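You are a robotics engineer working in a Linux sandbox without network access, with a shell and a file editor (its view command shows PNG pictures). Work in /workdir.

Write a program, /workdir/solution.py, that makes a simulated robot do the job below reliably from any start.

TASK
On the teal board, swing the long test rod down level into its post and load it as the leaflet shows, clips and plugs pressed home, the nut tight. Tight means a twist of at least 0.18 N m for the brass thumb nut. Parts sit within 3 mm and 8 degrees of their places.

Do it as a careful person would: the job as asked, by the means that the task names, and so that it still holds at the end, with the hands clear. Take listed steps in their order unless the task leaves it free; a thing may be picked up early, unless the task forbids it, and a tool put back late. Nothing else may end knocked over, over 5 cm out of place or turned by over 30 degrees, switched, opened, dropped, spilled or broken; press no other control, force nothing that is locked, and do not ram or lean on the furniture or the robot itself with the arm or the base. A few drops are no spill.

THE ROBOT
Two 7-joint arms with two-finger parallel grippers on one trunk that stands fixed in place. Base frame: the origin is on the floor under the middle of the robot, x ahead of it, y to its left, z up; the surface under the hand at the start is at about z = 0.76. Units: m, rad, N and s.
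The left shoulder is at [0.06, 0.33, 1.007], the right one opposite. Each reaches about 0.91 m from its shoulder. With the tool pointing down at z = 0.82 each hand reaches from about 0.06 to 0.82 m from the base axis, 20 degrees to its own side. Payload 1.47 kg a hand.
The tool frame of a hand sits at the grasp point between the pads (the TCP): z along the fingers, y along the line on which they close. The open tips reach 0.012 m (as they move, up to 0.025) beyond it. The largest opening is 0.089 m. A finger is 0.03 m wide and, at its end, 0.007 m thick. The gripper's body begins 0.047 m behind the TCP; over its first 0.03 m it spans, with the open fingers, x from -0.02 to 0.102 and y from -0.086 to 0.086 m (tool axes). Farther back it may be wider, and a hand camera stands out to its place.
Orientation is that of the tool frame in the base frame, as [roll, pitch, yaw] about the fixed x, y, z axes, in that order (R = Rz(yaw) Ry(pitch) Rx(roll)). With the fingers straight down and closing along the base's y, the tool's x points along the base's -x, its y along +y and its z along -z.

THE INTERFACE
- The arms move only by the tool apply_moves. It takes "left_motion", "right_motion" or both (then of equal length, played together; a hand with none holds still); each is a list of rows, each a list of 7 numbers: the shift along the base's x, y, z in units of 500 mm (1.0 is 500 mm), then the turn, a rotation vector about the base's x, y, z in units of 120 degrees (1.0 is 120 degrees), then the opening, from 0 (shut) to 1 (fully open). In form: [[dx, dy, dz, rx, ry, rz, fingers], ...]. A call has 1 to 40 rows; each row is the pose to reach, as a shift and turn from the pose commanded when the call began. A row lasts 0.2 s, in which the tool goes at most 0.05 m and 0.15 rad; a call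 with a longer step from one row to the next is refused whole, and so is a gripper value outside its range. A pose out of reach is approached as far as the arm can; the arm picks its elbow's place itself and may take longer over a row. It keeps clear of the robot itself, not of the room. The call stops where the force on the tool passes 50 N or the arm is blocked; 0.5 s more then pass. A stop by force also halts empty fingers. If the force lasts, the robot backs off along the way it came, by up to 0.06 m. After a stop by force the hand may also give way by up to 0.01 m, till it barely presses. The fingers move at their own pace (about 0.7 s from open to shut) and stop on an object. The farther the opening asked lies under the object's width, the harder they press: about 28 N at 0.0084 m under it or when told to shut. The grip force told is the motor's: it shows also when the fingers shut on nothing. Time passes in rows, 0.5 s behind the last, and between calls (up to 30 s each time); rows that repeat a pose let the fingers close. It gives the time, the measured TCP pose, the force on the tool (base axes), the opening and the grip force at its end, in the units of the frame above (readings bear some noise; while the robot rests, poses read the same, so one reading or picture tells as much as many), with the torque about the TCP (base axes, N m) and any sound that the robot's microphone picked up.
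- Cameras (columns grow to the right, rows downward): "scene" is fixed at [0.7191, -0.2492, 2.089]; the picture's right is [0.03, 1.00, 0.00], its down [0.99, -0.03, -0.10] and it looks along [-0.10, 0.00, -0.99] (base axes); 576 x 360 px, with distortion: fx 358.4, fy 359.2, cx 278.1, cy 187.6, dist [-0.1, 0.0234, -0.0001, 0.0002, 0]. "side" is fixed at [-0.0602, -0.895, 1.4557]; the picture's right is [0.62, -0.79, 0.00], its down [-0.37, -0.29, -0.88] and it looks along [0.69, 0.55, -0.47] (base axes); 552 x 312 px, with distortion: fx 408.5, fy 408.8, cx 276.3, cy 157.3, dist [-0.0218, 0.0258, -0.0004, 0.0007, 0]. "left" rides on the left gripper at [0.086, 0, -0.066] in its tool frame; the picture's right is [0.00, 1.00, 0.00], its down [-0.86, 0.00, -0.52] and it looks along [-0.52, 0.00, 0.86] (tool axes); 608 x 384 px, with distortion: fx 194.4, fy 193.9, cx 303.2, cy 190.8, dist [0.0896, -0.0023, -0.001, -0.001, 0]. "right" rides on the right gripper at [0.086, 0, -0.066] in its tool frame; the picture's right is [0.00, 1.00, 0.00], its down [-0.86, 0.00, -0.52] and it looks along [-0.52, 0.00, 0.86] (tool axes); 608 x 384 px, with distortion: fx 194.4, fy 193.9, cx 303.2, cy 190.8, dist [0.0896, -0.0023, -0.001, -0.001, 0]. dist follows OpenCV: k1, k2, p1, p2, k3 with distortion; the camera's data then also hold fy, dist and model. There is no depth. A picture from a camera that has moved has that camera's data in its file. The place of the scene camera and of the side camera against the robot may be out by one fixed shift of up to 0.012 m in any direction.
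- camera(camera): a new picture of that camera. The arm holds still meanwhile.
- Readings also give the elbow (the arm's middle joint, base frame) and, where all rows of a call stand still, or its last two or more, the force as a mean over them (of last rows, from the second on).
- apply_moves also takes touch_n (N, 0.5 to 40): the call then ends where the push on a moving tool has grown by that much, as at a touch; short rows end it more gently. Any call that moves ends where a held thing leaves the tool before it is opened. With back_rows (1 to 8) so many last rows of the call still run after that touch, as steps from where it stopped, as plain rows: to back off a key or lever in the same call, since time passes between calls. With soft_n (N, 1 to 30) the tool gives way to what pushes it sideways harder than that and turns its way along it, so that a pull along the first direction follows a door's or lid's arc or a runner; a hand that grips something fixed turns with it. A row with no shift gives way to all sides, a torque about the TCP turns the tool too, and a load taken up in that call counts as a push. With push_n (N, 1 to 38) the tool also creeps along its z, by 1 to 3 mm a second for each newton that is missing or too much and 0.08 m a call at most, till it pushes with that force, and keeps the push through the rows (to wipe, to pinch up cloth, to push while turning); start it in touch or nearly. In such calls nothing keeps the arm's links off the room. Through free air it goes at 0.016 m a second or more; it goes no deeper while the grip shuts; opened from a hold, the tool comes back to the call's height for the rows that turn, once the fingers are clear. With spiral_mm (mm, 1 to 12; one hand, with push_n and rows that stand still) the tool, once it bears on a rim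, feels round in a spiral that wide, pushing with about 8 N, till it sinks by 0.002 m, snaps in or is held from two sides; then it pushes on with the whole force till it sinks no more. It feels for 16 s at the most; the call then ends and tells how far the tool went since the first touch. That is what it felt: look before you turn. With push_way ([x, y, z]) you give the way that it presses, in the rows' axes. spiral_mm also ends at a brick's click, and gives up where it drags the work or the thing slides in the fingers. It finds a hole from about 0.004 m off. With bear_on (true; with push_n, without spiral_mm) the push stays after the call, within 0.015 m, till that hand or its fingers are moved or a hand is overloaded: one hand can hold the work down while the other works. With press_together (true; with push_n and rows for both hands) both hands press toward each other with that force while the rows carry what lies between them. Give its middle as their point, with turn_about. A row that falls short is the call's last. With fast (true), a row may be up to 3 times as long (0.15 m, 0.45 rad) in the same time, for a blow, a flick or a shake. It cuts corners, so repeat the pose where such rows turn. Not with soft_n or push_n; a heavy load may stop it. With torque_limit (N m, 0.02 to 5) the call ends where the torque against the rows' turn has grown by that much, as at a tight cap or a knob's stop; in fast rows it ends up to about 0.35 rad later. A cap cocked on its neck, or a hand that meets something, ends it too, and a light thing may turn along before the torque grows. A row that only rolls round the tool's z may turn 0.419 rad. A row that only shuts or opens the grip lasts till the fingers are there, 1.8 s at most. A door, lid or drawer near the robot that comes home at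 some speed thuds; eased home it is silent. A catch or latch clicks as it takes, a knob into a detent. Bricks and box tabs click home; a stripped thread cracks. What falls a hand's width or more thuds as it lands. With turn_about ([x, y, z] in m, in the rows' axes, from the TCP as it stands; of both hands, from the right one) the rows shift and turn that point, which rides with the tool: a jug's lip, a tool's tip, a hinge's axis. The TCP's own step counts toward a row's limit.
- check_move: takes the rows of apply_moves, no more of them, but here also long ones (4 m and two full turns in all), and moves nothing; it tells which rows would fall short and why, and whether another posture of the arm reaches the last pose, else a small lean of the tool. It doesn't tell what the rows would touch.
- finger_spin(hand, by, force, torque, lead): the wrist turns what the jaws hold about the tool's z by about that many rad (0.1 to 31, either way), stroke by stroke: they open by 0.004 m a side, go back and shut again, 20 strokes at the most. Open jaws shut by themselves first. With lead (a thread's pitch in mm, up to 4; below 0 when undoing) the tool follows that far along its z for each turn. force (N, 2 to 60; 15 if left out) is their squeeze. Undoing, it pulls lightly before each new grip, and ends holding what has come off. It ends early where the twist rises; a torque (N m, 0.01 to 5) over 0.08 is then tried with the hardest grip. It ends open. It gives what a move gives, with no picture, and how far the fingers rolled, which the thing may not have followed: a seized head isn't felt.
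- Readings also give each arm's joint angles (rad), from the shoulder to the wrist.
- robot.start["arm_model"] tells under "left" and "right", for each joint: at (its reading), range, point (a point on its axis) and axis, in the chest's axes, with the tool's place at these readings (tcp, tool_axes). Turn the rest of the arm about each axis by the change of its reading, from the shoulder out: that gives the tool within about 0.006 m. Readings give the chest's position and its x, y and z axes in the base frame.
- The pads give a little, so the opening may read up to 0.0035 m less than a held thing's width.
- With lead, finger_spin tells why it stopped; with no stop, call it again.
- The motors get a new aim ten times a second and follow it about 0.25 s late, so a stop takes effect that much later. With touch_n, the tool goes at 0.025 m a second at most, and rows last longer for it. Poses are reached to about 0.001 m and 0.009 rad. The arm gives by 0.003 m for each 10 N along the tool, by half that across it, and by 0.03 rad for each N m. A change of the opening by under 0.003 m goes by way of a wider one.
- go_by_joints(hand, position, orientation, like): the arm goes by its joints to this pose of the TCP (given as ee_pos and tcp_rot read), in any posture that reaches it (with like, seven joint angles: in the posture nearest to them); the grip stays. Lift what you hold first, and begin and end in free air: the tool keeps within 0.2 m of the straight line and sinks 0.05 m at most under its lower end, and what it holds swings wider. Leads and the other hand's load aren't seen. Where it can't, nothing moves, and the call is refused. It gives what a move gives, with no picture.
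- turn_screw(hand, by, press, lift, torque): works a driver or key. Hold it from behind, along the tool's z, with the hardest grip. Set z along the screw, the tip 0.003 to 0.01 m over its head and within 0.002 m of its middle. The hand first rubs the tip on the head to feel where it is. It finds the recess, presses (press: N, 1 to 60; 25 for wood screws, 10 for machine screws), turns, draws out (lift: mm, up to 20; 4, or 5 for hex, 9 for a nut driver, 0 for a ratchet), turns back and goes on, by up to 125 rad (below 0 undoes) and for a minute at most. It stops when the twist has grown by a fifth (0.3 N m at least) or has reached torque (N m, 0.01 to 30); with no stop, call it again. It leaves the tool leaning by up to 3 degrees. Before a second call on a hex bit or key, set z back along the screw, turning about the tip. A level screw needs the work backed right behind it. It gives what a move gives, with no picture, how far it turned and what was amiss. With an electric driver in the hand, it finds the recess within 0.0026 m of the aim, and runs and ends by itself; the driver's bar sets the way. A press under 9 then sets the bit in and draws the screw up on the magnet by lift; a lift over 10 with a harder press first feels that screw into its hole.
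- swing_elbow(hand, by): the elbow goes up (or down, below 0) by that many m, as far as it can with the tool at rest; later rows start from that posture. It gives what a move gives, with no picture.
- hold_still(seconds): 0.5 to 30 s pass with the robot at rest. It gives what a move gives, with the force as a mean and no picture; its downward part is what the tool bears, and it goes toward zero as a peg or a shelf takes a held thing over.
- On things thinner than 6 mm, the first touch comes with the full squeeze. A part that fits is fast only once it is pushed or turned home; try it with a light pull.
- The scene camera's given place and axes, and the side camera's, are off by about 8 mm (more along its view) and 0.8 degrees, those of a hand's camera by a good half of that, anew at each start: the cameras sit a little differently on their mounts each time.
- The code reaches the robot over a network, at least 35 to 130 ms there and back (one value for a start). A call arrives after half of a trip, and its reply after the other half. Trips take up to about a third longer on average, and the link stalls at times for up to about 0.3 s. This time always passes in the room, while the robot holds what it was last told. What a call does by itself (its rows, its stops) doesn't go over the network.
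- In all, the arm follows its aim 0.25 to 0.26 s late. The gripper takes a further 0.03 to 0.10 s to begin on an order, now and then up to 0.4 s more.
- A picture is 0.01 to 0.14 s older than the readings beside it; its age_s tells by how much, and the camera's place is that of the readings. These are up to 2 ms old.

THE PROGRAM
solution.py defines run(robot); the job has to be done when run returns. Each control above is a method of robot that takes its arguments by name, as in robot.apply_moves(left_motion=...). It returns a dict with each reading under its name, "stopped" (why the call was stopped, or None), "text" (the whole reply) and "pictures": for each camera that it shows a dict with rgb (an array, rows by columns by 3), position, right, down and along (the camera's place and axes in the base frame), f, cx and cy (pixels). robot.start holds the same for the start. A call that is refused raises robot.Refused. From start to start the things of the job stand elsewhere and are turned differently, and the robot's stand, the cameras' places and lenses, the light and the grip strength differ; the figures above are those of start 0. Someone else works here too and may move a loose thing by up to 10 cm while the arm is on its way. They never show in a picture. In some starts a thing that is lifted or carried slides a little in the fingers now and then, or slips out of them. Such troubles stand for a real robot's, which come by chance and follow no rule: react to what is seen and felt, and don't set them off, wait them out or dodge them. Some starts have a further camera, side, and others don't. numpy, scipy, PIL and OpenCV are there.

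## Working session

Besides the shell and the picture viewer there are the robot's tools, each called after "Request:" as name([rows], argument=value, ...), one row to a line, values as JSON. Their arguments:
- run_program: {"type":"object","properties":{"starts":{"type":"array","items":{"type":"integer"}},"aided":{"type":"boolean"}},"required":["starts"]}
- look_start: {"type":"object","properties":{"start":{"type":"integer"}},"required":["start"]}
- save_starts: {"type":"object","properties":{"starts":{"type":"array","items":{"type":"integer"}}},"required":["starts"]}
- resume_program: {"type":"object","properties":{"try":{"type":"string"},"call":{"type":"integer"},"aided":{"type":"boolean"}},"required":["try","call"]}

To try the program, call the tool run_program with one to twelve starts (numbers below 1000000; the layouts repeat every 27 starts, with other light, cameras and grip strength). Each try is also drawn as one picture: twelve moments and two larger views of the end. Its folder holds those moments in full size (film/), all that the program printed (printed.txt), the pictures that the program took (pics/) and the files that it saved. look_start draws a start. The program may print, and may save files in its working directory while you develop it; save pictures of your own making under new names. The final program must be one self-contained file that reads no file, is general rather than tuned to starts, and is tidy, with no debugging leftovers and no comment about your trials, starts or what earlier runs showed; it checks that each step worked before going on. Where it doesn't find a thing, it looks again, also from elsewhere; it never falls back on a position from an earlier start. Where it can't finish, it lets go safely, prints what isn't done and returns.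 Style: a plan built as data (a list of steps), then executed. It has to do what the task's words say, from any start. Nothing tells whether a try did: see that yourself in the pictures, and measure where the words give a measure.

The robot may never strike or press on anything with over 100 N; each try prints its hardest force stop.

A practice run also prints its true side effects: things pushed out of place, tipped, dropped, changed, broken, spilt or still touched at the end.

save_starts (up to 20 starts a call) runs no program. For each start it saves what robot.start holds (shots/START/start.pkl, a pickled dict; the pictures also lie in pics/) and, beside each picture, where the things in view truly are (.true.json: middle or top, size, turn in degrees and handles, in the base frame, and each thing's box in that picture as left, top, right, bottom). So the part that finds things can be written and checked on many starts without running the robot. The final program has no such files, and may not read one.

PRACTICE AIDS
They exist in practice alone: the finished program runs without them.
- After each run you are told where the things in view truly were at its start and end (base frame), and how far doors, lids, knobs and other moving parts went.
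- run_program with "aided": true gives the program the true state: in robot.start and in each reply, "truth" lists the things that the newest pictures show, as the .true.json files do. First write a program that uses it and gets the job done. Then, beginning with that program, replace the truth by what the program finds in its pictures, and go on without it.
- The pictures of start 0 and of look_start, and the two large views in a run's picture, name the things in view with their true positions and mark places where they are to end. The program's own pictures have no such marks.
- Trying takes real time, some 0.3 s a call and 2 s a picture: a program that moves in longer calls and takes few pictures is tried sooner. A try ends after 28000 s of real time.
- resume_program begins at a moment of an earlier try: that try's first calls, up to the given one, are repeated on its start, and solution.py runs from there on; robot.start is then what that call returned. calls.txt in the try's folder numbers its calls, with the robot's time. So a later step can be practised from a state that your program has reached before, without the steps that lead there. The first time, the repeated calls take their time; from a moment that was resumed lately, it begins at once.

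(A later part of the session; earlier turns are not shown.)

```bash
cd /workdir/dev; cat s8_grasp.py s9_work.py
```

```text
# ---------------------------------------------------------------- choosing grasps

FINGER_PLAY = 7 * MM
STAGING = [(-88, 0), (-88, 40), (-88, -40), (-88, 140), (-88, -140), (0, 270), (-15, -270), (95, 270)]
ROOM_WANTED = np.repeat([1.2, 2, 3, 4, 5], [2, 2, 4, 2, 7]) * MM


class Grasp:
    """The tool's pose in a part's frame, the width between the pads, and how poor a hold it is."""

    def __init__(self, tool, width, cost, kind):
        self.tool, self.width, self.cost, self.kind = tool, width, cost, kind


@functools.lru_cache(None)
def grasps(part):
    found = []
    for heading, width, half, heights in part.holds:
        width, reach = width * MM, tip_reach(width * MM)
        patch = np.array([(u, 0, z - np.mean(heights)) for u in np.linspace(-half, half, 7)
                          for z in np.linspace(*heights, 15)]) * MM
        for lean, across, depth in itertools.product(range(-180, 180, 15), (0, -5, 5, -9, 9, -12, 12, -15, 15), (0, 2, 3.5, 5, 7, 10, 14)):
            tool = attitude(0, lean) @ pose([across * MM, 0, depth * MM - reach])
            x, _, z = apply(inverse(tool), patch).T
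            cover = np.mean((np.abs(x) < 14.5 * MM) & (z < reach - 0.5 * MM) & (z > reach - 36 * MM))
            if cover < 0.3:
                continue
            cost = 3 * (1 - cover) + abs(across) / 10 + abs(depth - 7) / 30
            for flip in (0, 180):
                placed = pose([0, 0, np.mean(heights) * MM]) @ turn(Z, heading + flip) @ tool
                found.append(Grasp(placed, width, cost, (0 if part.is_round else heading + flip, lean, across, depth)))
    palm = hand_boxes(0)[10:]
    free = {g.kind: None for g in found}
    for g in found:
        if free[g.kind] is None:
            free[g.kind] = gaps(g.tool @ palm, part.solids, 0.01).min() > 3 * MM
    return [g for g in found if free[g.kind]]


def lean_cost(tools):
    return (np.degrees(np.arccos(np.clip(-tools[..., 2, 2], -1, 1))) / 45) ** 2


def crowding(tools, width, boxes, ways):
    """For each tool pose, the cost of what stands near the hand as it comes in along the ways; inf where it would hit."""
    tools = np.reshape(tools, (-1, 4, 4))
    shut, wide = hand_boxes(width), hand_boxes(width + 2 * FINGER_PLAY)
    spare = np.full((len(tools), len(shut)), 0.02)
    for hand, back in [(shut, 0.0), (wide, 0.0), (wide, 0.02), (wide, 0.05)]:
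        live = spare.min(1) > 0
        moved = tools[live].copy()
        moved[:, :3, 3] += back * (np.broadcast_to(ways, (len(tools), 3)))[live]
        gap = gaps((moved[:, None] @ hand).reshape(-1, 4, 4), boxes, 0.02).min(1).reshape(-1, len(hand))
        spare[live] = np.minimum(spare[live], gap - ROOM_WANTED)
    cost = np.clip(1 - spare[:, 2:].min(1) / 0.008, 0, 1) + 0.3 * np.clip(1 - spare[:, :2].min(1) / 0.002, 0, 1)
    return np.where(spare.min(1) > 0, cost, np.inf)


def strain(arm, tool, way, boxes):
    """The cost of the arm's posture at a tool pose and a little way back from it; inf if it has none."""
    cost = 0.0
    for T in (tool, shifted(tool, 0.06 * way)):
        q = arm.chain.posture(T)
        if q is None or gaps(arm.chain.link_boxes(q), boxes).min() < 0.01:
            return np.inf
        cost = max(cost, 3 * max(0.0, 0.35 - arm.chain.slack(q)) + max(0.0, q[3] - 2.5) * 2)
    return cost


class Carry:
    """A way to move a part: which arm, which grasp, and the pose in which it is set down."""

    def __init__(self, cost, arm, grasp, goal):
        self.cost, self.arm, self.grasp, self.goal = cost, arm, grasp, goal


def plan_carry(arms, part, start, goals, boxes, limit):
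    """The cheapest carry of a part from its pose to any one of the goal poses, or None if all cost more than the limit."""
    options = grasps(part)
    tools = np.array([g.tool for g in options])
    goals = np.array(goals)
    base = np.array([g.cost for g in options]) + 0.5 * lean_cost(start @ tools) + lean_cost(goals[:, None] @ tools).min(0)
    upward = np.maximum((start @ tools)[:, 2, 2], (goals[:, None] @ tools)[..., 2, 2].min(0)) > -0.2
    order = [i for i in np.argsort(base, kind="stable") if not upward[i]]
    best, endings = Carry(limit, None, None, None), {}

    def ending(arm, grasp):
        key = (arm.side, grasp.kind)
        if key not in endings:
            if grasp.kind not in endings:
                ends = goals @ grasp.tool
                endings[grasp.kind] = ends, crowding(ends, grasp.width, boxes, Z) + lean_cost(ends)
            ends, costs = endings[grasp.kind]
            natural = ends[:, :2, 0] @ unit(ends[0, :2, 3] - arm.chain.points[0, :2])
            costs = costs + 0.2 * (1 - natural)
            endings[key] = (np.inf, None)
            for i in np.argsort(costs):
                if costs[i] < endings[key][0]:
                    endings[key] = min(endings[key], (costs[i] + strain(arm, ends[i], Z, boxes), ends[i]), key=lambda e: e[0])
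        return endings[key]

    for first in range(0, len(order), 60):
        batch = order[first:first + 60]
        if base[batch[0]] >= best.cost:
            break
        for width in {options[i].width for i in batch}:
            group = [i for i in batch if options[i].width == width]
            picks = start @ tools[group]
            for i, pick, crowd in zip(group, picks, crowding(picks, width, boxes, -picks[:, :3, 2])):
                for arm in arms if base[i] + crowd < best.cost else ():
                    cost, end = ending(arm, options[i])
                    cost += options[i].cost + 0.5 * lean_cost(pick) + crowd
                    cost += 0.5 * np.linalg.norm(pick[:2, 3] - arm.chain.points[0, :2])
                    if cost < best.cost:
                        cost += strain(arm, pick, -pick[:3, 2], boxes)
                    if cost < best.cost:
                        best = Carry(cost, arm, options[i], end @ inverse(options[i].tool))
    return best if best.arm else None



def free_spots(board, boxes):
    """The two places on the board that have most room for putting a part down."""
    places = [apply(board, [x * MM, y * MM, BOARD_TOP]) for x, y in STAGING]
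    room = [gaps([pose(p + 0.04 * Z, np.eye(3) * [1e-3, 1e-3, 0.032])], boxes, 0.07).min() for p in places]
    return [places[i] for i in np.argsort(np.negative(room), kind="stable")[:2]]


def put_down(part, board, spot, turns):
    """Poses in which a part rests on a spot, for each of the turns at every 30 degrees of yaw."""
    poses = np.array([pose(spot) @ turn(Z, yaw) @ T @ pose(-part.middle) for T in turns for yaw in range(0, 360, 30)])
    return resting(part, board, poses)


def plan_move(arms, part, start, board, boxes):
    """The first carry on a part's way to its seat, and whether it ends there or where the part is to be gripped anew."""
    seats = shifted(board @ part.seat, part.proud * Z) @ part.turns
    direct = plan_carry(arms, part, start, seats, boxes, 9.0)
    if direct and direct.cost < 4.5:
        return direct, True
    best, total = direct, direct.cost + 1 if direct else 16.0
    as_found = UPRIGHT if start[2, 2] > 0.999 and not part.is_round else []
    rests = part.rests + [T for T in as_found if part.rests[0] is not T]
    spots = free_spots(board, boxes)
    for spot, rest in itertools.product(spots, rests):
        stops = put_down(part, board, spot, [rest])
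        if plan_carry(arms, part, start, stops, boxes, total - 1.5) is None:
            continue
        for stop in stops[:1] if part.is_round else stops:
            onward = plan_carry(arms, part, stop, seats, boxes, min(9.0, total - 1.2))
            first = onward and plan_carry(arms, part, start, stop @ part.turns if part.is_round else [stop], boxes, total - onward.cost)
            if first:
                best, total = first, first.cost + onward.cost
        if best is not direct:
            break
    if best is None:
        spot = max(spots, key=lambda p: np.linalg.norm(p - start[:3, 3]))
        best = plan_carry(arms, part, start, put_down(part, board, spot, rests + [pose(R=start[:3, :3])]), boxes, 12.0)
    if best is None:
        raise Trouble(f"no hand can get a hold of the {part.name}")
    return best, best is direct


def choose(arms, options, width, boxes):
    """Of options (cost, tool poses to pass through), the one that suits an arm best: (arm, tool poses)."""
    best = (np.inf, None, None)
    for cost, tools in sorted(options, key=lambda option: option[0]):
        if cost >= best[0]:
            break
        tools = np.array(tools)
        cost += crowding(tools, width, boxes, -tools[:, :3, 2]).max()
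        for arm in arms if cost < best[0] else ():
            total = cost + max(strain(arm, T, -T[:3, 2], boxes) for T in tools)
            total += 0.5 * np.linalg.norm(tools[0, :2, 3] - arm.chain.points[0, :2]) + 0.3 * arm.parked
            if total < best[0] and (np.abs(np.diff([arm.chain.posture(T) for T in tools], axis=0)) < 0.8).all():
                best = (total, arm, tools)
    if best[1] is None:
        raise Trouble("no arm can get there")
    return best[1:]


# ---------------------------------------------------------------- doing the work

class Fitter(Bench):
    """The steps of the job. Each looks first at how things stand, so any of them can be tried again."""

    def is_home(self, part, T, above=0.0):
        """Whether a part is in its place, or no more than a given height straight above it."""
        home = self.board @ part.seat
        distance, angle = part.differ(T, shifted(home, Z * np.clip(T[2, 3] - home[2, 3], 0, above)))
        return distance < 0.002 and angle < (12 if above else 6)

    def back_off(self, arm, opening, way):
        arm.fingers(opening)
        arm.hold = None
        arm.straight(shifted(arm.tool, 0.04 * way), rest=2, touch_n=15)

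    def confirm(self, arm, part):
        """Make sure that a part still lies where it was found."""
        picture = self.picture(arm, part)
        T = sharpen([picture], part, self.places[part], (0.001,) * 3 + (0.02,) * 3)
        if picture.sees(apply(T, part.shape.hull)).mean() > 0.4 and shown(picture, part, T) < 0.4:
            raise Trouble(f"the {part.name} is no longer where it was")

    def approach(self, arm, tool, width, part=None):
        """Bring the open fingers round something, and shut them on it."""
        self.park(self.other(arm))
        arm.fingers(width + 2 * FINGER_PLAY)
        arm.travel(tool @ pose([0, 0, -0.05]))
        try:
            if part:
                self.confirm(arm, part)
            arm.settle(tool @ pose([0, 0, -0.05]), 0.5 * MM)
            if arm.straight(tool, rest=3, touch_n=4) is None:
                arm.settle(tool)
            if apart(arm.tool, tool)[0] > 0.003:
                raise Trouble("something is in the fingers' way")
            if part:
                self.confirm(arm, part)
            arm.fingers(0)
            if abs(arm.opening - width) > 0.0035:
                raise Trouble(f"the fingers shut to {arm.opening / MM:.0f} mm instead of {width / MM:.0f}")
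        except Trouble:
            self.back_off(arm, width + 2 * FINGER_PLAY, -tool[:3, 2])
            raise

    def pick(self, part, arm, grasp):
        self.approach(arm, self.places[part] @ grasp.tool, grasp.width, part)
        planned = inverse(grasp.tool)
        miss = offset(planned @ pose(grasp.tool[:3, 3]), inverse(arm.tool) @ self.places.pop(part) @ pose(grasp.tool[:3, 3]))
        T = nudged(planned @ pose(grasp.tool[:3, 3]), miss * [1, 0, 1, 0, 1, 0]) @ pose(-grasp.tool[:3, 3])
        arm.hold = Hold(part, T, grasp.width)
        heights = [h for h in (0.005, 0.01, 0.016, 0.022) if gaps(shifted(arm.tool, h * Z) @ hand_boxes(grasp.width), self.boxes()).min() > MM]
        arm.straight(shifted(arm.tool, max(heights, default=0.004) * Z), step=0.005, rest=2)
        self.check_hold(arm)

    def still_held(self, arm):
        """Raise if the part has left the fingers, and note that it must lie somewhere below them."""
        if arm.opening < arm.hold.width - 0.005 or "left the" in (arm.reply["stopped"] or ""):
            part, T = arm.hold.part, arm.tool @ arm.hold.T
            self.places[part], arm.hold = resting(part, self.board, T[None])[0], None
            raise Trouble(f"the {part.name} slipped out of the fingers")

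    def check_hold(self, arm):
        """See how the part sits between the pads now; returns how far it is from where it was thought to be."""
        self.still_held(arm)
        part, picture = arm.hold.part, self.picture(arm)
        expected = picture.carrier @ arm.hold.T
        T = fit_in_hand(picture, part, expected)
        if shown(picture, part, T) < 0.4:
            return 0.0
        arm.hold.T = inverse(picture.carrier) @ T
        return np.linalg.norm(apply(T, part.shape.hull) - apply(expected, part.shape.hull), axis=1).max()

    def hover(self, arm, goal, height):
        """Bring the held part to a height above a goal pose; returns the tool's pose for the goal itself."""
        for _ in range(4):
            tool = goal @ inverse(arm.hold.T)
            above = shifted(tool, height * Z)
            distance, angle = apart(arm.tool, above)
            if distance > 0.006 or angle > 6:
                if gaps(shifted(tool, (arm.hold.part.proud + 0.004) * Z) @ hand_boxes(arm.opening), self.boxes()).min() < 0:
                    raise Trouble(f"the {arm.hold.part.name} sits badly in the fingers")
                arm.travel(above)
            arm.settle(above)
            if self.check_hold(arm) < 0.0015:
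                tool = goal @ inverse(arm.hold.T)
                arm.settle(shifted(tool, height * Z))
                return tool
        raise Trouble(f"the {arm.hold.part.name} does not stay put in the fingers")

    def lower(self, arm, depth):
        """Go straight down to a height, or till the touch."""
        arm.straight(shifted(arm.tool, Z * (depth - arm.tool[2, 3])), step=0.005, rest=2, touch_n=3)
        self.still_held(arm)

    def let_go(self, arm):
        part, T = arm.hold.part, arm.tool @ arm.hold.T
        self.back_off(arm, arm.hold.width + 2 * FINGER_PLAY, Z)
        self.places[part] = T

    def set_down(self, arm, goal):
        self.lower(arm, self.hover(arm, goal, 0.012)[2, 3] - 0.003)
        self.let_go(arm)

    def put_aside(self, arm):
        """Put down what a hand holds, however it sits in the fingers."""
        self.still_held(arm)
        part, boxes = arm.hold.part, self.boxes()
        turns = part.rests + [pose(R=(arm.tool @ arm.hold.T)[:3, :3])]
        stops = [(3.0 * (T is turns[-1]), stop) for spot in free_spots(self.board, boxes) for T in turns
                 for stop in put_down(part, self.board, spot, [T])]
        options = [(cost + lean_cost(stop @ inverse(arm.hold.T)), [shifted(stop, 0.012 * Z) @ inverse(arm.hold.T)]) for cost, stop in stops]
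        arm.travel(choose([arm], options, arm.hold.width, boxes)[1][0])
        self.lower(arm, arm.tool[2, 3] - 0.02)
        self.let_go(arm)

    def insert(self, arm, goal):
        """Put the held part into its place, feeling for the way in, and press it as far home as this grip allows."""
        part = arm.hold.part
        tool = self.hover(arm, shifted(goal, -part.proud * Z), part.entry + 0.007)
        clicks = arm.clicks
        for _ in range(3):
            self.lower(arm, tool[2, 3] + part.proud - 0.002)
            if arm.tool[2, 3] - tool[2, 3] > part.proud + 0.0025:
                arm.push(12, spiral_mm=4)
                self.still_held(arm)
            if arm.tool[2, 3] - tool[2, 3] < part.proud + 0.0025:
                break
        if arm.tool[2, 3] - tool[2, 3] > part.entry - 0.003:
            arm.straight(shifted(arm.tool, 0.012 * Z), rest=2)
            raise Trouble(f"the {part.name} does not go in")
        if part.push and not part.proud:
            arm.push(part.push, 1.6)
        self.let_go(arm)
        return arm.clicks > clicks

    def press(self, part):
        """Press a part home from above with shut fingers."""
        top = self.board @ part.seat @ pose([0, 0, part.shape.hull[:, 2].max()])
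        options = [((lean / 15) ** 2, [pose(top[:3, 3]) @ attitude(yaw, lean) @ pose([0, 0, -tip_reach(0) - 0.014])])
                   for yaw in range(0, 360, 15) for lean in (0, 8, -8, 16, -16)]
        arm, (tool,) = choose(self.arms, options, 0.0, self.boxes(part))
        self.park(self.other(arm))
        arm.fingers(0)
        arm.travel(shifted(pose(top[:3, 3], tool[:3, :3]) @ pose([0, 0, -tip_reach(0)]), 0.02 * Z))
        arm.straight(shifted(arm.tool, -0.02 * Z), step=0.005, rest=2, touch_n=4)
        arm.push(part.push, 4.0)
        arm.straight(shifted(arm.tool, 0.04 * Z), rest=2)

    def fit(self, part):
        """Bring a part to its place, by way of a fresh grip where one grip won't do, and see that it is home."""
        play = part.entry - 0.003 if part.push or part.proud else 0.0
        for _ in range(4):
            if self.is_home(part, self.find(part), play):
                break
            carry, direct = plan_move(self.arms, part, self.places[part], self.board, self.boxes(part))
            self.pick(part, carry.arm, carry.grasp)
            if not direct:
                self.set_down(carry.arm, carry.goal)
                continue
            snapped = self.insert(carry.arm, carry.goal)
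            picture = self.picture(carry.arm, part)
            T = best_fit([picture], part, self.board, [], self.places[part])
            if shown(picture, part, T) > 0.6 and self.is_home(part, T, play):
                self.places[part] = T
                if not part.push or snapped and self.is_home(part, T):
                    return
                break
        else:
            raise Trouble(f"the {part.name} is not in its place")
        if part.push:
            self.press(part)
            if not self.is_home(part, self.find(part)):
                raise Trouble(f"the {part.name} is not pressed home")

    def see_rod(self):
        tip = apply(self.rod(self.rod_angle), [0, 0.27, 0])
        for distance in (0.13, 0.25):
            angle = self.measure_rod(self.look(ROD_END, tip, distance, lambda yaws, ways: 6 * (1 + ways[:, 0])))
            if angle is not None:
                self.rod_angle = angle
                return angle
        raise Trouble("the rod's end is not in view")

    def swing_rod(self):
        """Take the rod near its end, lead it down its arc and press it into the post."""
        start = self.see_rod()

        def tools(grip, angles):
            return [self.rod(angle) @ pose([0, 0.241, -0.006]) @ grip @ pose([0, 0, -tip_reach(0.004)]) for angle in angles]
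        grips = [attitude(yaw, lean) @ pose([0, 0, -0.0155 * abs(np.sin(np.radians(lean))) / 2]) for yaw in (-90, 90) for lean in range(-45, 46, 15)]
        options = [(lean_cost(grip) * 2, tools(grip, np.linspace(start, 0, 6))) for grip in grips]
        arm, chosen = choose(self.arms, options, 0.004, self.boxes(ROD_END))
        grip = next(g for g, (_, option) in zip(grips, options) if np.allclose(option, chosen))
        self.approach(arm, chosen[0], 0.004)
        stopped = arm.follow(tools(grip, np.linspace(start, min(start, 7), 24)), rest=2, soft_n=15)
        stopped = stopped or arm.follow(tools(grip, np.linspace(min(start, 7), -0.8, 10)), rest=2, touch_n=8)
        if apart(arm.tool, chosen[-1])[0] < 0.012:
            arm.push(15, 1.6)
        reached = apply(inverse(self.rod(0)), (arm.tool @ inverse(grip @ pose([0, 0, -tip_reach(0.004)])))[:3, 3])
        self.rod_angle = np.degrees(np.arctan2(reached[2], reached[1]) + 0.006 / 0.241)
        self.back_off(arm, 0.004 + 2 * FINGER_PLAY, -arm.tool[:3, 2])
        if abs(self.see_rod()) > 0.5:
            raise Trouble("the rod is not level in its post")
        self.rod_angle = 0.0

    def tighten_nut(self):
        """Take the nut squarely from above and run it down the pin till it is tight."""
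        if not self.is_home(NUT, self.places.get(NUT, np.eye(4)), NUT.entry - 0.003):
            self.fit(NUT)
        width, axis = NUT.holds[0][1] * MM, apply(self.board @ NUT.seat, [0, 0, 0]) * [1, 1, 0]
        middle = axis + Z * (self.places[NUT][2, 3] + 0.0055)
        options = [(0.0, [pose(middle + Z * tip_reach(width)) @ attitude(yaw)]) for yaw in range(0, 360, 15)]
        arm, (tool,) = choose(self.arms, options, width, self.boxes(NUT))
        self.approach(arm, tool, width)
        arm.push(6)
        tight = 0
        for _ in range(6):
            arm.reply = self.robot.finger_spin(hand=arm.side, by=20, force=15, torque=NUT_TORQUE, lead=NUT_PITCH)
            tight = tight + 1 if "rose to the torque" in arm.reply["text"] else 0
            if tight == 2:
                break
        self.back_off(arm, width + 2 * FINGER_PLAY, Z)
        self.places[NUT] = self.board @ NUT.seat
        if not self.is_home(NUT, self.find(NUT)) or tight < 2:
            raise Trouble("the nut is not tight on the weights")

    def clear_hands(self):
        for arm in self.arms:
            if arm.hold:
                with contextlib.suppress(Trouble):
                    self.put_aside(arm)
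            if arm.hold:
                self.lower(arm, TABLE)
                self.let_go(arm)

    def withdraw(self):
        for arm in sorted(self.arms, key=lambda arm: arm.tool[2, 3]):
            self.park(arm)


NUT_TORQUE, NUT_PITCH = 0.3, 1.25
TRIES = 5
PLAN = [("find the board and the parts", Fitter.survey),
        ("press the rest post into its socket", Fitter.fit, POST),
        ("swing the rod down into the post", Fitter.swing_rod),
        ("clip the bubble level onto the rod", Fitter.fit, LEVEL),
        ("clip the saddle onto the rod's end", Fitter.fit, SADDLE),
        ("put the large weight on the saddle", Fitter.fit, LARGE),
        ("put the medium weight on it", Fitter.fit, MEDIUM),
        ("put the small weight on it", Fitter.fit, SMALL),
        ("put the thumb nut on the pin", Fitter.fit, NUT),
        ("tighten the thumb nut", Fitter.tighten_nut),
        ("press the power plug into its socket", Fitter.fit, PLUG),
        ("take the hands clear", Fitter.withdraw)]


def attempt(fitter, title, step, *arguments):
    for _ in range(TRIES):
        try:
            step(fitter, *arguments)
            print("done:", title)
            return True
        except (Trouble, fitter.robot.Refused) as trouble:
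            print(f"trouble ({title}): {trouble}")
            with contextlib.suppress(Trouble):
                fitter.clear_hands()
    return False


def run(robot):
    fitter = Fitter(robot)
    for i, step in enumerate(PLAN):
        if not attempt(fitter, *step):
            print("NOT DONE:", "; ".join(title for title, *_ in PLAN[i:-1]) or step[0])
            if fitter.board is not None:
                attempt(fitter, *PLAN[-1])
            return
```

```bash
cd /workdir/dev; cat dbg.py lg.py tools.py data.py g1.py f4.py; python3 truths.py
```

```text
# ================================================================ DEV ONLY
import pickle, time, traceback
np.set_printoptions(precision=2, suppress=True, linewidth=200)
_S = {'f': None, 'n': 0, 't': 0.0, 'calls': 0, 'log': []}
def _rel(part, T):
    f = _S['f']; c = apply(inverse(f.board) @ T, part.middle) * 1000; d, a = part.differ(T, f.board @ part.seat) if part.seat is not None else (1, 0)
    if d < .02: return 'seat+%s a%.1f' % ((apply(T, part.middle) - apply(f.board @ part.seat, part.middle)) * 1000, a)
    return '%s tilt %.0f' % (c.round(), np.degrees(np.arccos(np.clip(T[2, 2], -1, 1))))
def _say(*a): print('  [%.0f #%d p%d]' % (_S['t'], _S['calls'], _S['n']), *a, flush=True)
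def _wrap(owner, name, after):
    old = getattr(owner, name) if isinstance(owner, type) else globals()[name]
    def new(*a, **k):
        r = old(*a, **k); after(r, *a, **k); return r
    setattr(owner, name, new) if isinstance(owner, type) else globals().__setitem__(name, new)
def _state(f):
    return {'board': f.board, 'easel': f.easel, 'rod': f.rod_angle, 'places': {p.name: T for p, T in f.places.items()}, 'mounts': {a.side: m for a, m in f.mounts.items()},
            'hold': {a.side: a.hold and (a.hold.part.name, a.hold.T, a.hold.width) for a in f.arms}, 'order': {a.side: a.order for a in f.arms},
            'reply': {a.side: {k: v for k, v in a.reply.items() if k not in ('pictures', 'arm_model')} for a in f.arms}, 'calls': _S['calls']}
def _picture(p, f, arm, subject=None):
    _S['calls'] += 1; _S['n'] += 1; p.number = _S['n']
    _S['log'].append(dict(_state(f), n=_S['n'], side=arm.side, subject=subject and subject.name, carrier=p.carrier, hand=p.hand, blockers=p.blockers, fits=[],
                          jpg=cv2.imencode('.png', np.uint8(p.rgb))[1], focal=p.focal, centre=p.centre, lens=p.lens))
def _shown(r, p, part, T):
    if hasattr(p, 'number'): _S['log'][p.number - 1]['fits'].append((part.name, T, r))
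def _rows(r, arm, twists, **k):
    _S['calls'] += 1; _S['t'] = arm.reply.get('time', 0)
    extra = [l for l in arm.reply['text'].splitlines() if not l.startswith(('left_', 'right_', 'time', 'chest', 'left joints', 'right joints')) and l.strip()]
    if r or 'push_n' in k or any('heard' in l for l in extra):
        h = arm.hold
        _say(arm.side, {a: b for a, b in k.items() if a != 'push_way'}, 'F', arm.read('wrist_force'), 'w%.1f' % (arm.opening * 1000), _rel(h.part, arm.tool @ h.T) if h else (arm.tool[:3, 3] - _S['f'].board[:3, 3]) * 1000, '|', ' / '.join(extra)[:260])
_wrap(Bench, 'picture', _picture); _wrap(None, 'shown', _shown); _wrap(Arm, 'rows', _rows)
def _last(k): return ','.join('%.2f' % e['fits'][-1][2] for e in _S['log'][-k:] if e['fits'])
_wrap(Bench, 'survey', lambda r, f: _say('board', f.board[:2, 3] * 1000, *['%s %s;' % (p.name[-6:], _rel(p, T)) for p, T in f.places.items()]))
_wrap(Bench, 'inspect', lambda r, f, part, g: _say('inspect', part.name, _rel(part, g), '->', r is not None and _rel(part, r), _last(2)))
_wrap(Bench, 'measure_rod', lambda r, f, p: _say('rod', r, _last(1)))
_wrap(None, 'plan_move', lambda r, *a: _say('plan', r[0].arm.side, '%.1f' % r[0].cost, r[0].grasp.kind, 'direct' if r[1] else 'stage ' + _rel(a[1], r[0].goal)))
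_wrap(Fitter, 'check_hold', lambda r, f, arm: _say('hold moved %.1f' % (r * 1000), _last(1), 'w%.1f' % (arm.opening * 1000)))
_wrap(Fitter, 'confirm', lambda r, f, arm, part: _say('confirm', _last(1)))
_wrap(Fitter, 'is_home', lambda r, f, part, T, above=0: part.differ(T, f.board @ part.seat)[0] < .02 and _say('home?', part.name, r, _rel(part, T), _last(1)))
_init = Bench.__init__
def _new_init(f, robot):
    _S['f'] = f
    if RESUME:
        robot.start['arm_model'] = pickle.load(open('/workdir/shots/%d/start.pkl' % RESUME['layout'], 'rb'))['arm_model']
    _init(f, robot)
    spin = robot.finger_spin
    def finger_spin(**k):
        r = spin(**k); _S['calls'] += 1
        _say('spin', (np.array(r[k['hand'] + '_ee_pos']) - f.board[:3, 3]) * 1000, ' / '.join(l for l in r['text'].splitlines() if not l.startswith(('left_', 'right_', 'time', 'chest', 'left joints', 'right joints')))[:260]); return r
    robot.finger_spin = finger_spin
    if RESUME:
        e = pickle.load(open(RESUME['log'], 'rb'))[RESUME['picture'] - 1]; by = {p.name: p for p in PARTS}
        f.board, f.easel, f.rod_angle, f.places = e['board'], e['easel'], e['rod'], {by[n]: T for n, T in e['places'].items()}
        for a in f.arms:
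            f.mounts[a], a.order = e['mounts'][a.side], e['order'][a.side]; h = e['hold'][a.side]; a.hold = h and Hold(by[h[0]], h[1], h[2])
        _S['calls'] = e['calls']
Bench.__init__ = _new_init
RESUME = None
_run = run
def run(robot):
    if RESUME: PLAN[:] = PLAN[RESUME['step']:RESUME.get('until')]
    try: _run(robot)
    except Exception: print(traceback.format_exc())
    finally: pickle.dump(_S['log'], open('log.pk', 'wb'))
"""lg.py RUN n n n ... : crops of logged pictures with their last fit -> view/a.png"""
exec(open('/workdir/dev/tools.py').read())
np.set_printoptions(precision=2, suppress=True, linewidth=200)
BY = {p.name: p for p in PARTS + [ROD_END]}
def getlog(run): return pickle.load(open(glob.glob(f'/workdir/runs/{run}*/log.pk')[-1], 'rb'))
def pic(e):
    m = e['mounts'][e['side']]
    p = Picture({'rgb': cv2.imdecode(e['jpg'], 1), 'position': [0, 0, 0], 'along': Z, 'down': Y, 'f': e['focal'][0], 'fy': e['focal'][1], 'cx': e['centre'][0], 'cy': e['centre'][1], 'dist': e['lens']}, e['carrier'], lambda: m)
    p.hand = e['hand']; p.furnish(e['blockers'], [] if e['board'] is None else [(BOARD, e['board']), (RISER_LEG, e['board'])]); return p
def bench(e, layout):
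    start = pickle.load(open(f'/workdir/shots/{layout % 27}/start.pkl', 'rb'))
    f = Fitter(types.SimpleNamespace(start=start)); f.board, f.easel, f.rod_angle, f.places = e['board'], e['easel'], e['rod'], {BY[n]: T for n, T in e['places'].items()}
    for a in f.arms:
        f.mounts[a], a.order, a.reply = e['mounts'][a.side], e['order'][a.side], e['reply'][a.side]; h = e['hold'][a.side]; a.hold = h and Hold(BY[h[0]], h[1], h[2])
    return f
if __name__ == '__main__':
    L = getlog(sys.argv[1]); ims = []; full = sys.argv[2] == 'full'
    for n in sys.argv[2 + full:]:
        e = L[int(n) - 1]; p = pic(e); fits = [(BY[f[0]], f[1]) for f in e['fits'][-1:]]
        if full or not fits: ims.append(label(draw(p, [(q.shape, T) for q, T in fits], zoom=1 if full else .5, size=None), f'p{n}')); continue
        part, T = fits[0]; c = apply(T, part.middle); size = int(np.clip(2.6 * np.linalg.norm(part.shape.hull - part.middle, axis=1).max() * 194 / np.linalg.norm(p.eye - c) * 1.15, 60, 300))
        ims += [label(draw(p, it, c, (size, size), zoom=300 / size), f'p{n} {e["fits"][-1][2]:.2f}') for it in ([], [(part.shape, T)])]
    cv2.imwrite('/workdir/view/a.png', grid(ims, 3 if full else 6))
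import sys, pickle, numpy as np, cv2, types, glob, os
sys.path.insert(0, '/workdir/dev')
from mont import load, bgr, grid, label
for f in ['s1_geo', 's2_arm', 's3_vis', 's4_models', 's5_parts', 's6_find', 's7_eyes', 's8_grasp', 's9_work']:
    if os.path.exists(f'/workdir/dev/{f}.py'): exec(open(f'/workdir/dev/{f}.py').read())
def draw(pic, items, centre=None, size=None, zoom=2, gamma=.75, flip=True):
    h, w = pic.rgb.shape[:2]
    if centre is None: c = np.array([(w - 1) / 2, (h - 1) / 2]); size = (w, h)
    else: c = pic.project(np.array(centre))
    s = -1 if flip else 1
    W, H = int(size[0] * zoom), int(size[1] * zoom)
    M = np.array([[s * zoom, 0, (W - 1) / 2 - s * zoom * c[0]], [0, s * zoom, (H - 1) / 2 - s * zoom * c[1]]])
    im = cv2.warpAffine((255 * (pic.rgb[..., ::-1] / 255) ** gamma).astype(np.uint8), M, (W, H), flags=cv2.INTER_CUBIC)
    for shape, T in items:
        _, at, _, rim = contour(pic, shape, T, not getattr(shape, 'own', False))
        for p, r in zip(at @ M[:, :2].T + M[:, 2], rim):
            cv2.circle(im, tuple(int(v) for v in np.round(p * 16)), 12, (255, 0, 255) if r else (0, 255, 255), -1, cv2.LINE_AA, 4)
    return im
def ortho(pic, origin, u, v, nu, nv, res):
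    a, b = np.meshgrid(np.arange(*nu, res), np.arange(*nv, res))
    P = np.asarray(origin) + a[..., None] * MM * np.asarray(u) + b[..., None] * MM * np.asarray(v)
    return (255 * (sample(pic.rgb, pic.project(P))[..., ::-1] / 255) ** .75).astype(np.uint8).copy()
def ruled(im, nu, nv, res, step):
    im = im.copy()
    for a in np.arange(np.ceil(nu[0] / step) * step, max(nu), step):
        x = int(round((a - nu[0]) / res)); im[::4, min(x, im.shape[1] - 1)] = (0, 0, 255); cv2.putText(im, f'{a:g}', (x + 2, 10), 0, .35, (0, 255, 255))
    for b in np.arange(np.ceil(nv[0] / step) * step, max(nv), step):
        y = int(round((b - nv[0]) / res)); im[min(y, im.shape[0] - 1), ::4] = (0, 0, 255); cv2.putText(im, f'{b:g}', (0, y - 2), 0, .35, (0, 255, 255))
    return im
exec(open('/workdir/dev/tools.py').read())
NAMES = {'forked rest post': POST, 'clip-on bubble level': LEVEL, 'weight saddle': SADDLE, 'large test weight': LARGE, 'medium test weight': MEDIUM,
         'small test weight': SMALL, 'brass thumb nut': NUT, 'power link plug': PLUG}
TRUE = {v: k for k, v in NAMES.items()}
np.set_printoptions(precision=2, suppress=True, linewidth=200)
def dataset(n):
    f = sorted(glob.glob(f'/workdir/runs/*_start{n}/data.pk'))[-1]
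    d = pickle.load(open(f, 'rb')); pics = []
    for e in d['log']:
        p = Picture(e['pic'], e['carrier'], (lambda m: lambda: m)(d['mounts'][e['side']]))
        p.name, p.side, p.truth, p.e = e['name'], e['side'], e['truth'], e; pics.append(p)
    d['pics'] = pics
    t = pics[-1].truth['torque test leaflet']
    d['leaflet'] = pose(np.array(t['centre']) * [1, 1, 0] + [0, 0, .76]) @ turn(Z, t['yaw'] + 90) @ pose([-.0965, 0, 0])
    F = np.concatenate([d['board'] @ np.concatenate([MOTOR, ROOM, PIVOT @ turn(X, ROD_RAISED) @ np.array(ROD_BOXES), BOARD.cores[0]]), [d['leaflet'] @ EASEL]])
    for p in pics: p.furnish(np.concatenate([p.e['blockers'][:11], F]), [(BOARD, d['board']), (RISER_LEG, d['board'])])
    return d
ALL = [n for n in range(54, 80) if n not in (74, 76)]
exec(open('/workdir/dev/data.py').read())
import time
out = {**pickle.load(open('/workdir/dev/closea.pk', 'rb')), **pickle.load(open('/workdir/dev/closeb.pk', 'rb'))}
def world(n):
    d = dataset(n); start = pickle.load(open(f'/workdir/shots/{n % 27}/start.pkl', 'rb'))
    b = Bench(types.SimpleNamespace(start=start)); b.board = B = d['board']; b.easel = inverse(B) @ d['leaflet'] @ EASEL
    b.places = {p: out[n, p.name][0] for p in PARTS if (n, p.name) in out}; b.places[POST] = B @ POST_IN_HOLDER
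    if n == 73: b.places[SADDLE] = resting(SADDLE, B, (pose(apply(B, [.192, .069, .77])) @ turn(Z, 60) @ turn(X, 90) @ pose(-SADDLE.middle))[None])[0]
    if n in (57, 61): b.places[NUT] = NUT.overturned(b.places[NUT])
    return b
if __name__ == '__main__':
  for n in [int(a) for a in sys.argv[1:]] or ALL:
    b = world(n); B = b.board; line = f'{n % 27:2d}'; t0 = time.time()
    for part in PARTS:
        b.rod_angle = 54.8 if part is POST else 0
        if part in b.places:
            T = b.places[part]; tilt = np.degrees(np.arccos(min(1, T[2, 2]))); txt = ''
            for k in range(4):
                try: c, last = plan_move(b.arms, part, T, B, b.boxes(part))
                except Trouble: txt += ' NONE!!'; break
                txt += f' {c.arm.side[0]}{c.cost:.1f}({c.grasp.kind[0]},{c.grasp.kind[1]})'; T = c.goal
                if last: break
            else: txt += ' LOOP!!'
            if k or 'NONE' in txt or c.cost > 3.5: line += f' | {part.name.split()[-1 if "weight" not in part.name[3:] else 0][:3]} t{tilt:.0f}' + txt
        b.places[part] = B @ part.seat
    print(line, f'{time.time() - t0:.0f}s', flush=True)
exec(open('/workdir/dev/data.py').read())
import time
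out = {}; old = {**pickle.load(open('/workdir/dev/closea.pk', 'rb')), **pickle.load(open('/workdir/dev/closeb.pk', 'rb'))}
for n in [int(a) for a in sys.argv[2:]] or ALL:
    d = dataset(n); B = d['board']; line = f'{n}'; t0 = time.time(); rng = np.random.default_rng(n)
    places = {p: old[n, p.name][0] for p in PARTS if (n, p.name) in old}; places[POST] = B @ POST_IN_HOLDER
    for part in [LEVEL, MEDIUM, SMALL, NUT, PLUG, LARGE, SADDLE]:
        ps = [p for p in d['pics'] if p.name == part.name]
        if part not in places: line += ' | -'; continue
        for p in ps: p.furnish(np.concatenate([p.blockers] + [T @ q.solids for q, T in places.items() if q is not part]), p.known)
        t = ps[-1].truth[TRUE[part]]; true = np.array(t['centre'])
        spots = true + rng.normal(0, .003, 3) + rng.normal(0, .004, (100, 3))
        T = best_fit(ps, part, B, spots, stirred(part, places[part], rng.normal(0, 1, (1, 6)) * ([.003] * 3 + [.3] * 3))[0]); out[n, part.name] = T,
        c = apply(T, part.middle); err = np.linalg.norm(c - true) * 1000
        tilt = np.degrees(np.arccos(min(1, T[2, 2]))); dt = abs(tilt - t['tilt'])
        # false positives: the same pictures, a place nearby where the part is not
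        far = true + [0, .07 * (1 if true[1] < B[1, 3] else -1), 0]; F = best_fit(ps, part, B, far + rng.normal(0, .008, (100, 3)), shifted(T, far - true))
        line += f' | {part.name.split()[-1 if "weight" not in part.name[3:] else 0][:4]} {err:.1f} t{dt:.0f} ' + ','.join(f'{10 * shown(p, part, T):.0f}' for p in ps) + ' f' + ','.join(f'{10 * shown(p, part, F):.0f}' for p in ps) + (' !!' if err > 2 or dt > 4 else '')
    print(line, f'{time.time() - t0:.0f}s', flush=True)
pickle.dump(out, open(f'/tmp/close{sys.argv[1]}.pk', 'wb'))
 0 B(545,-30) | lev 64,-284,26 | sad 82,347,35 | L -123,-13,18 | M 122,280,17 | S 35,327,17 | nut -152,-172,10 t25 | plug -139,-277,18 t90 
 1 B(495,-30) | lev 115,-282,26 | sad 136,229,47 | L 39,320,18 | M -42,364,5 | S -79,-2,17 | nut -149,144,12 t56 | plug 39,-349,14 t90 
 2 B(495,20) | lev -112,-47,26 | sad 57,328,47 | L -11,294,18 | M -91,99,17 | S -103,297,17 | nut 56,-303,19 | plug 75,-223,18 t90 
 3 B(445,20) | lev -158,-233,14 | sad -126,17,47 | L 6,296,18 | M -153,224,12 t22 | S -110,313,17 | nut -111,-339,12 t52 | plug 142,-139,19 t117 
 4 B(445,-30) | lev -156,114,14 | sad -124,313,47 | L 43,378,6 | M -124,238,17 | S -83,-80,17 | nut -70,-32,19 | plug -131,-340,14 t94 
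 5 B(495,-130) | lev -69,-316,26 | sad -5,281,47 | L 109,307,18 | M -106,336,15 t30 | S -144,241,15 t51 | nut -117,-264,19 | plug 28,-336,18 
 6 B(495,-30) | lev -45,-375,8 t90 | sad 204,-5,11 t90 | L -106,222,18 | M -129,-36,17 | S 104,288,17 | nut -158,45,7 | plug -67,-105,20 t79 
 7 B(495,-80) | lev -77,-43,26 | sad -99,285,47 | L -123,144,18 | M -16,342,13 t23 | S 99,303,17 | nut 152,-53,13 t90 | plug -119,-311,18 t90 
 8 B(545,70) | lev -120,-28,26 | sad 146,392,11 t90 | L -111,33,18 | M -129,273,17 | S -10,377,5 | nut -85,-132,19 | plug 54,-313,18 t90 
 9 B(545,70) | lev 65,-322,26 | sad -104,277,47 | L 95,258,18 | M -153,-14,12 t22 | S -157,230,5 | nut -24,-286,19 | plug -98,-76,18 t90 
10 B(545,-30) | lev 116,-308,26 | sad 32,319,47 | L 102,262,18 | M -99,-71,17 | S -102,304,17 | nut -130,72,19 | plug -158,8,18 
11 B(545,-80) | lev -66,-363,8 t90 | sad -37,242,47 | L -104,4,18 | M -18,375,5 | S -155,-112,5 | nut -138,221,19 | plug 56,-354,18 
12 B(495,-30) | lev -84,124,26 | sad -122,276,47 | L -2,375,6 | M 126,282,17 | S -145,-215,14 t45 | nut -100,23,19 | plug 9,-360,18 
13 B(495,-80) | lev 23,-325,26 | sad -59,357,35 | L 119,269,18 | M -138,173,17 | S -57,246,17 | nut -149,-57,12 t52 | plug -108,-135,18 t90 
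14 B(545,20) | lev -125,38,26 | sad 129,307,47 | L -24,294,18 | M -124,287,17 | S -134,102,17 | nut -152,-309,13 t90 | plug -33,-333,18 t116 
15 B(445,-30) | lev -86,56,26 | sad -37,398,11 t90 | L -103,313,18 | M -82,212,17 | S -120,131,17 | nut -134,-133,19 | plug -112,-258,18 t90 
16 B(495,-130) | lev 179,-15,22 t90 | sad 125,276,47 | L -89,231,18 | M -150,207,13 t25 | S -145,-141,14 t48 | nut -75,-1,19 | plug 118,-289,18 t90 
17 B(545,-80) | lev -100,-260,26 | sad -45,385,11 t90 | L 26,306,18 | M 120,278,17 | S -139,22,17 | nut -160,-41,7 | plug 69,-223,18 t90 
18 B(545,20) | lev -25,-278,26 | sad -121,270,47 | L -93,140,18 | M 83,368,5 | S -147,-29,13 t37 | nut -95,64,19 | plug 71,-242,18 t90 
19 B(495,-80) | lev 44,-352,8 t90 | sad 192,69,11 t90 | L 12,285,18 | M -152,-16,13 t23 | S -150,288,12 t31 | nut -76,-294,19 | plug 137,-191,19 t78 
20 B(495,-80) | lev -129,-93,26 | sad -59,223,47 | L -117,79,18 | M 23,324,17 | S -85,-30,17 | nut 110,-267,19 | plug -105,-278,18 t90 
21 B(545,-80) | lev -21,-272,26 | sad 136,-22,47 | L -123,309,18 | M -139,87,17 | S -146,232,13 t40 | nut 67,-309,19 | plug -92,-61,18 t90 
22 B(595,-80) | lev 28,-354,14 | sad 83,231,47 | L -64,367,6 | M 89,342,13 t23 | S -110,271,17 | nut 106,-224,19 | plug -15,-294,18 t90 
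23 B(495,70) | lev 127,-271,26 | sad 123,264,47 | L -144,250,17 t26 | M 48,302,17 | S -117,154,17 | nut -130,-45,19 | plug -3,-271,18 t90 
24 B(595,-80) | lev -94,6,26 | sad -42,325,47 | L 84,341,14 t19 | M -126,244,17 | S -74,-133,17 | nut 149,17,12 t50 | plug 101,-270,18 t90 
25 B(495,-130) | lev -143,-347,8 t90 | sad 130,285,47 | L 28,376,6 | M -149,85,13 t26 | S -94,199,17 | nut 58,-347,7 | plug 63,-308,18 t90 
26 B(545,70) | lev -153,-301,14 | sad -5,238,47 | L -91,276,18 | M -113,206,17 | S -104,41,17 | nut -98,-318,19 | plug 110,-271,18 t90 
```

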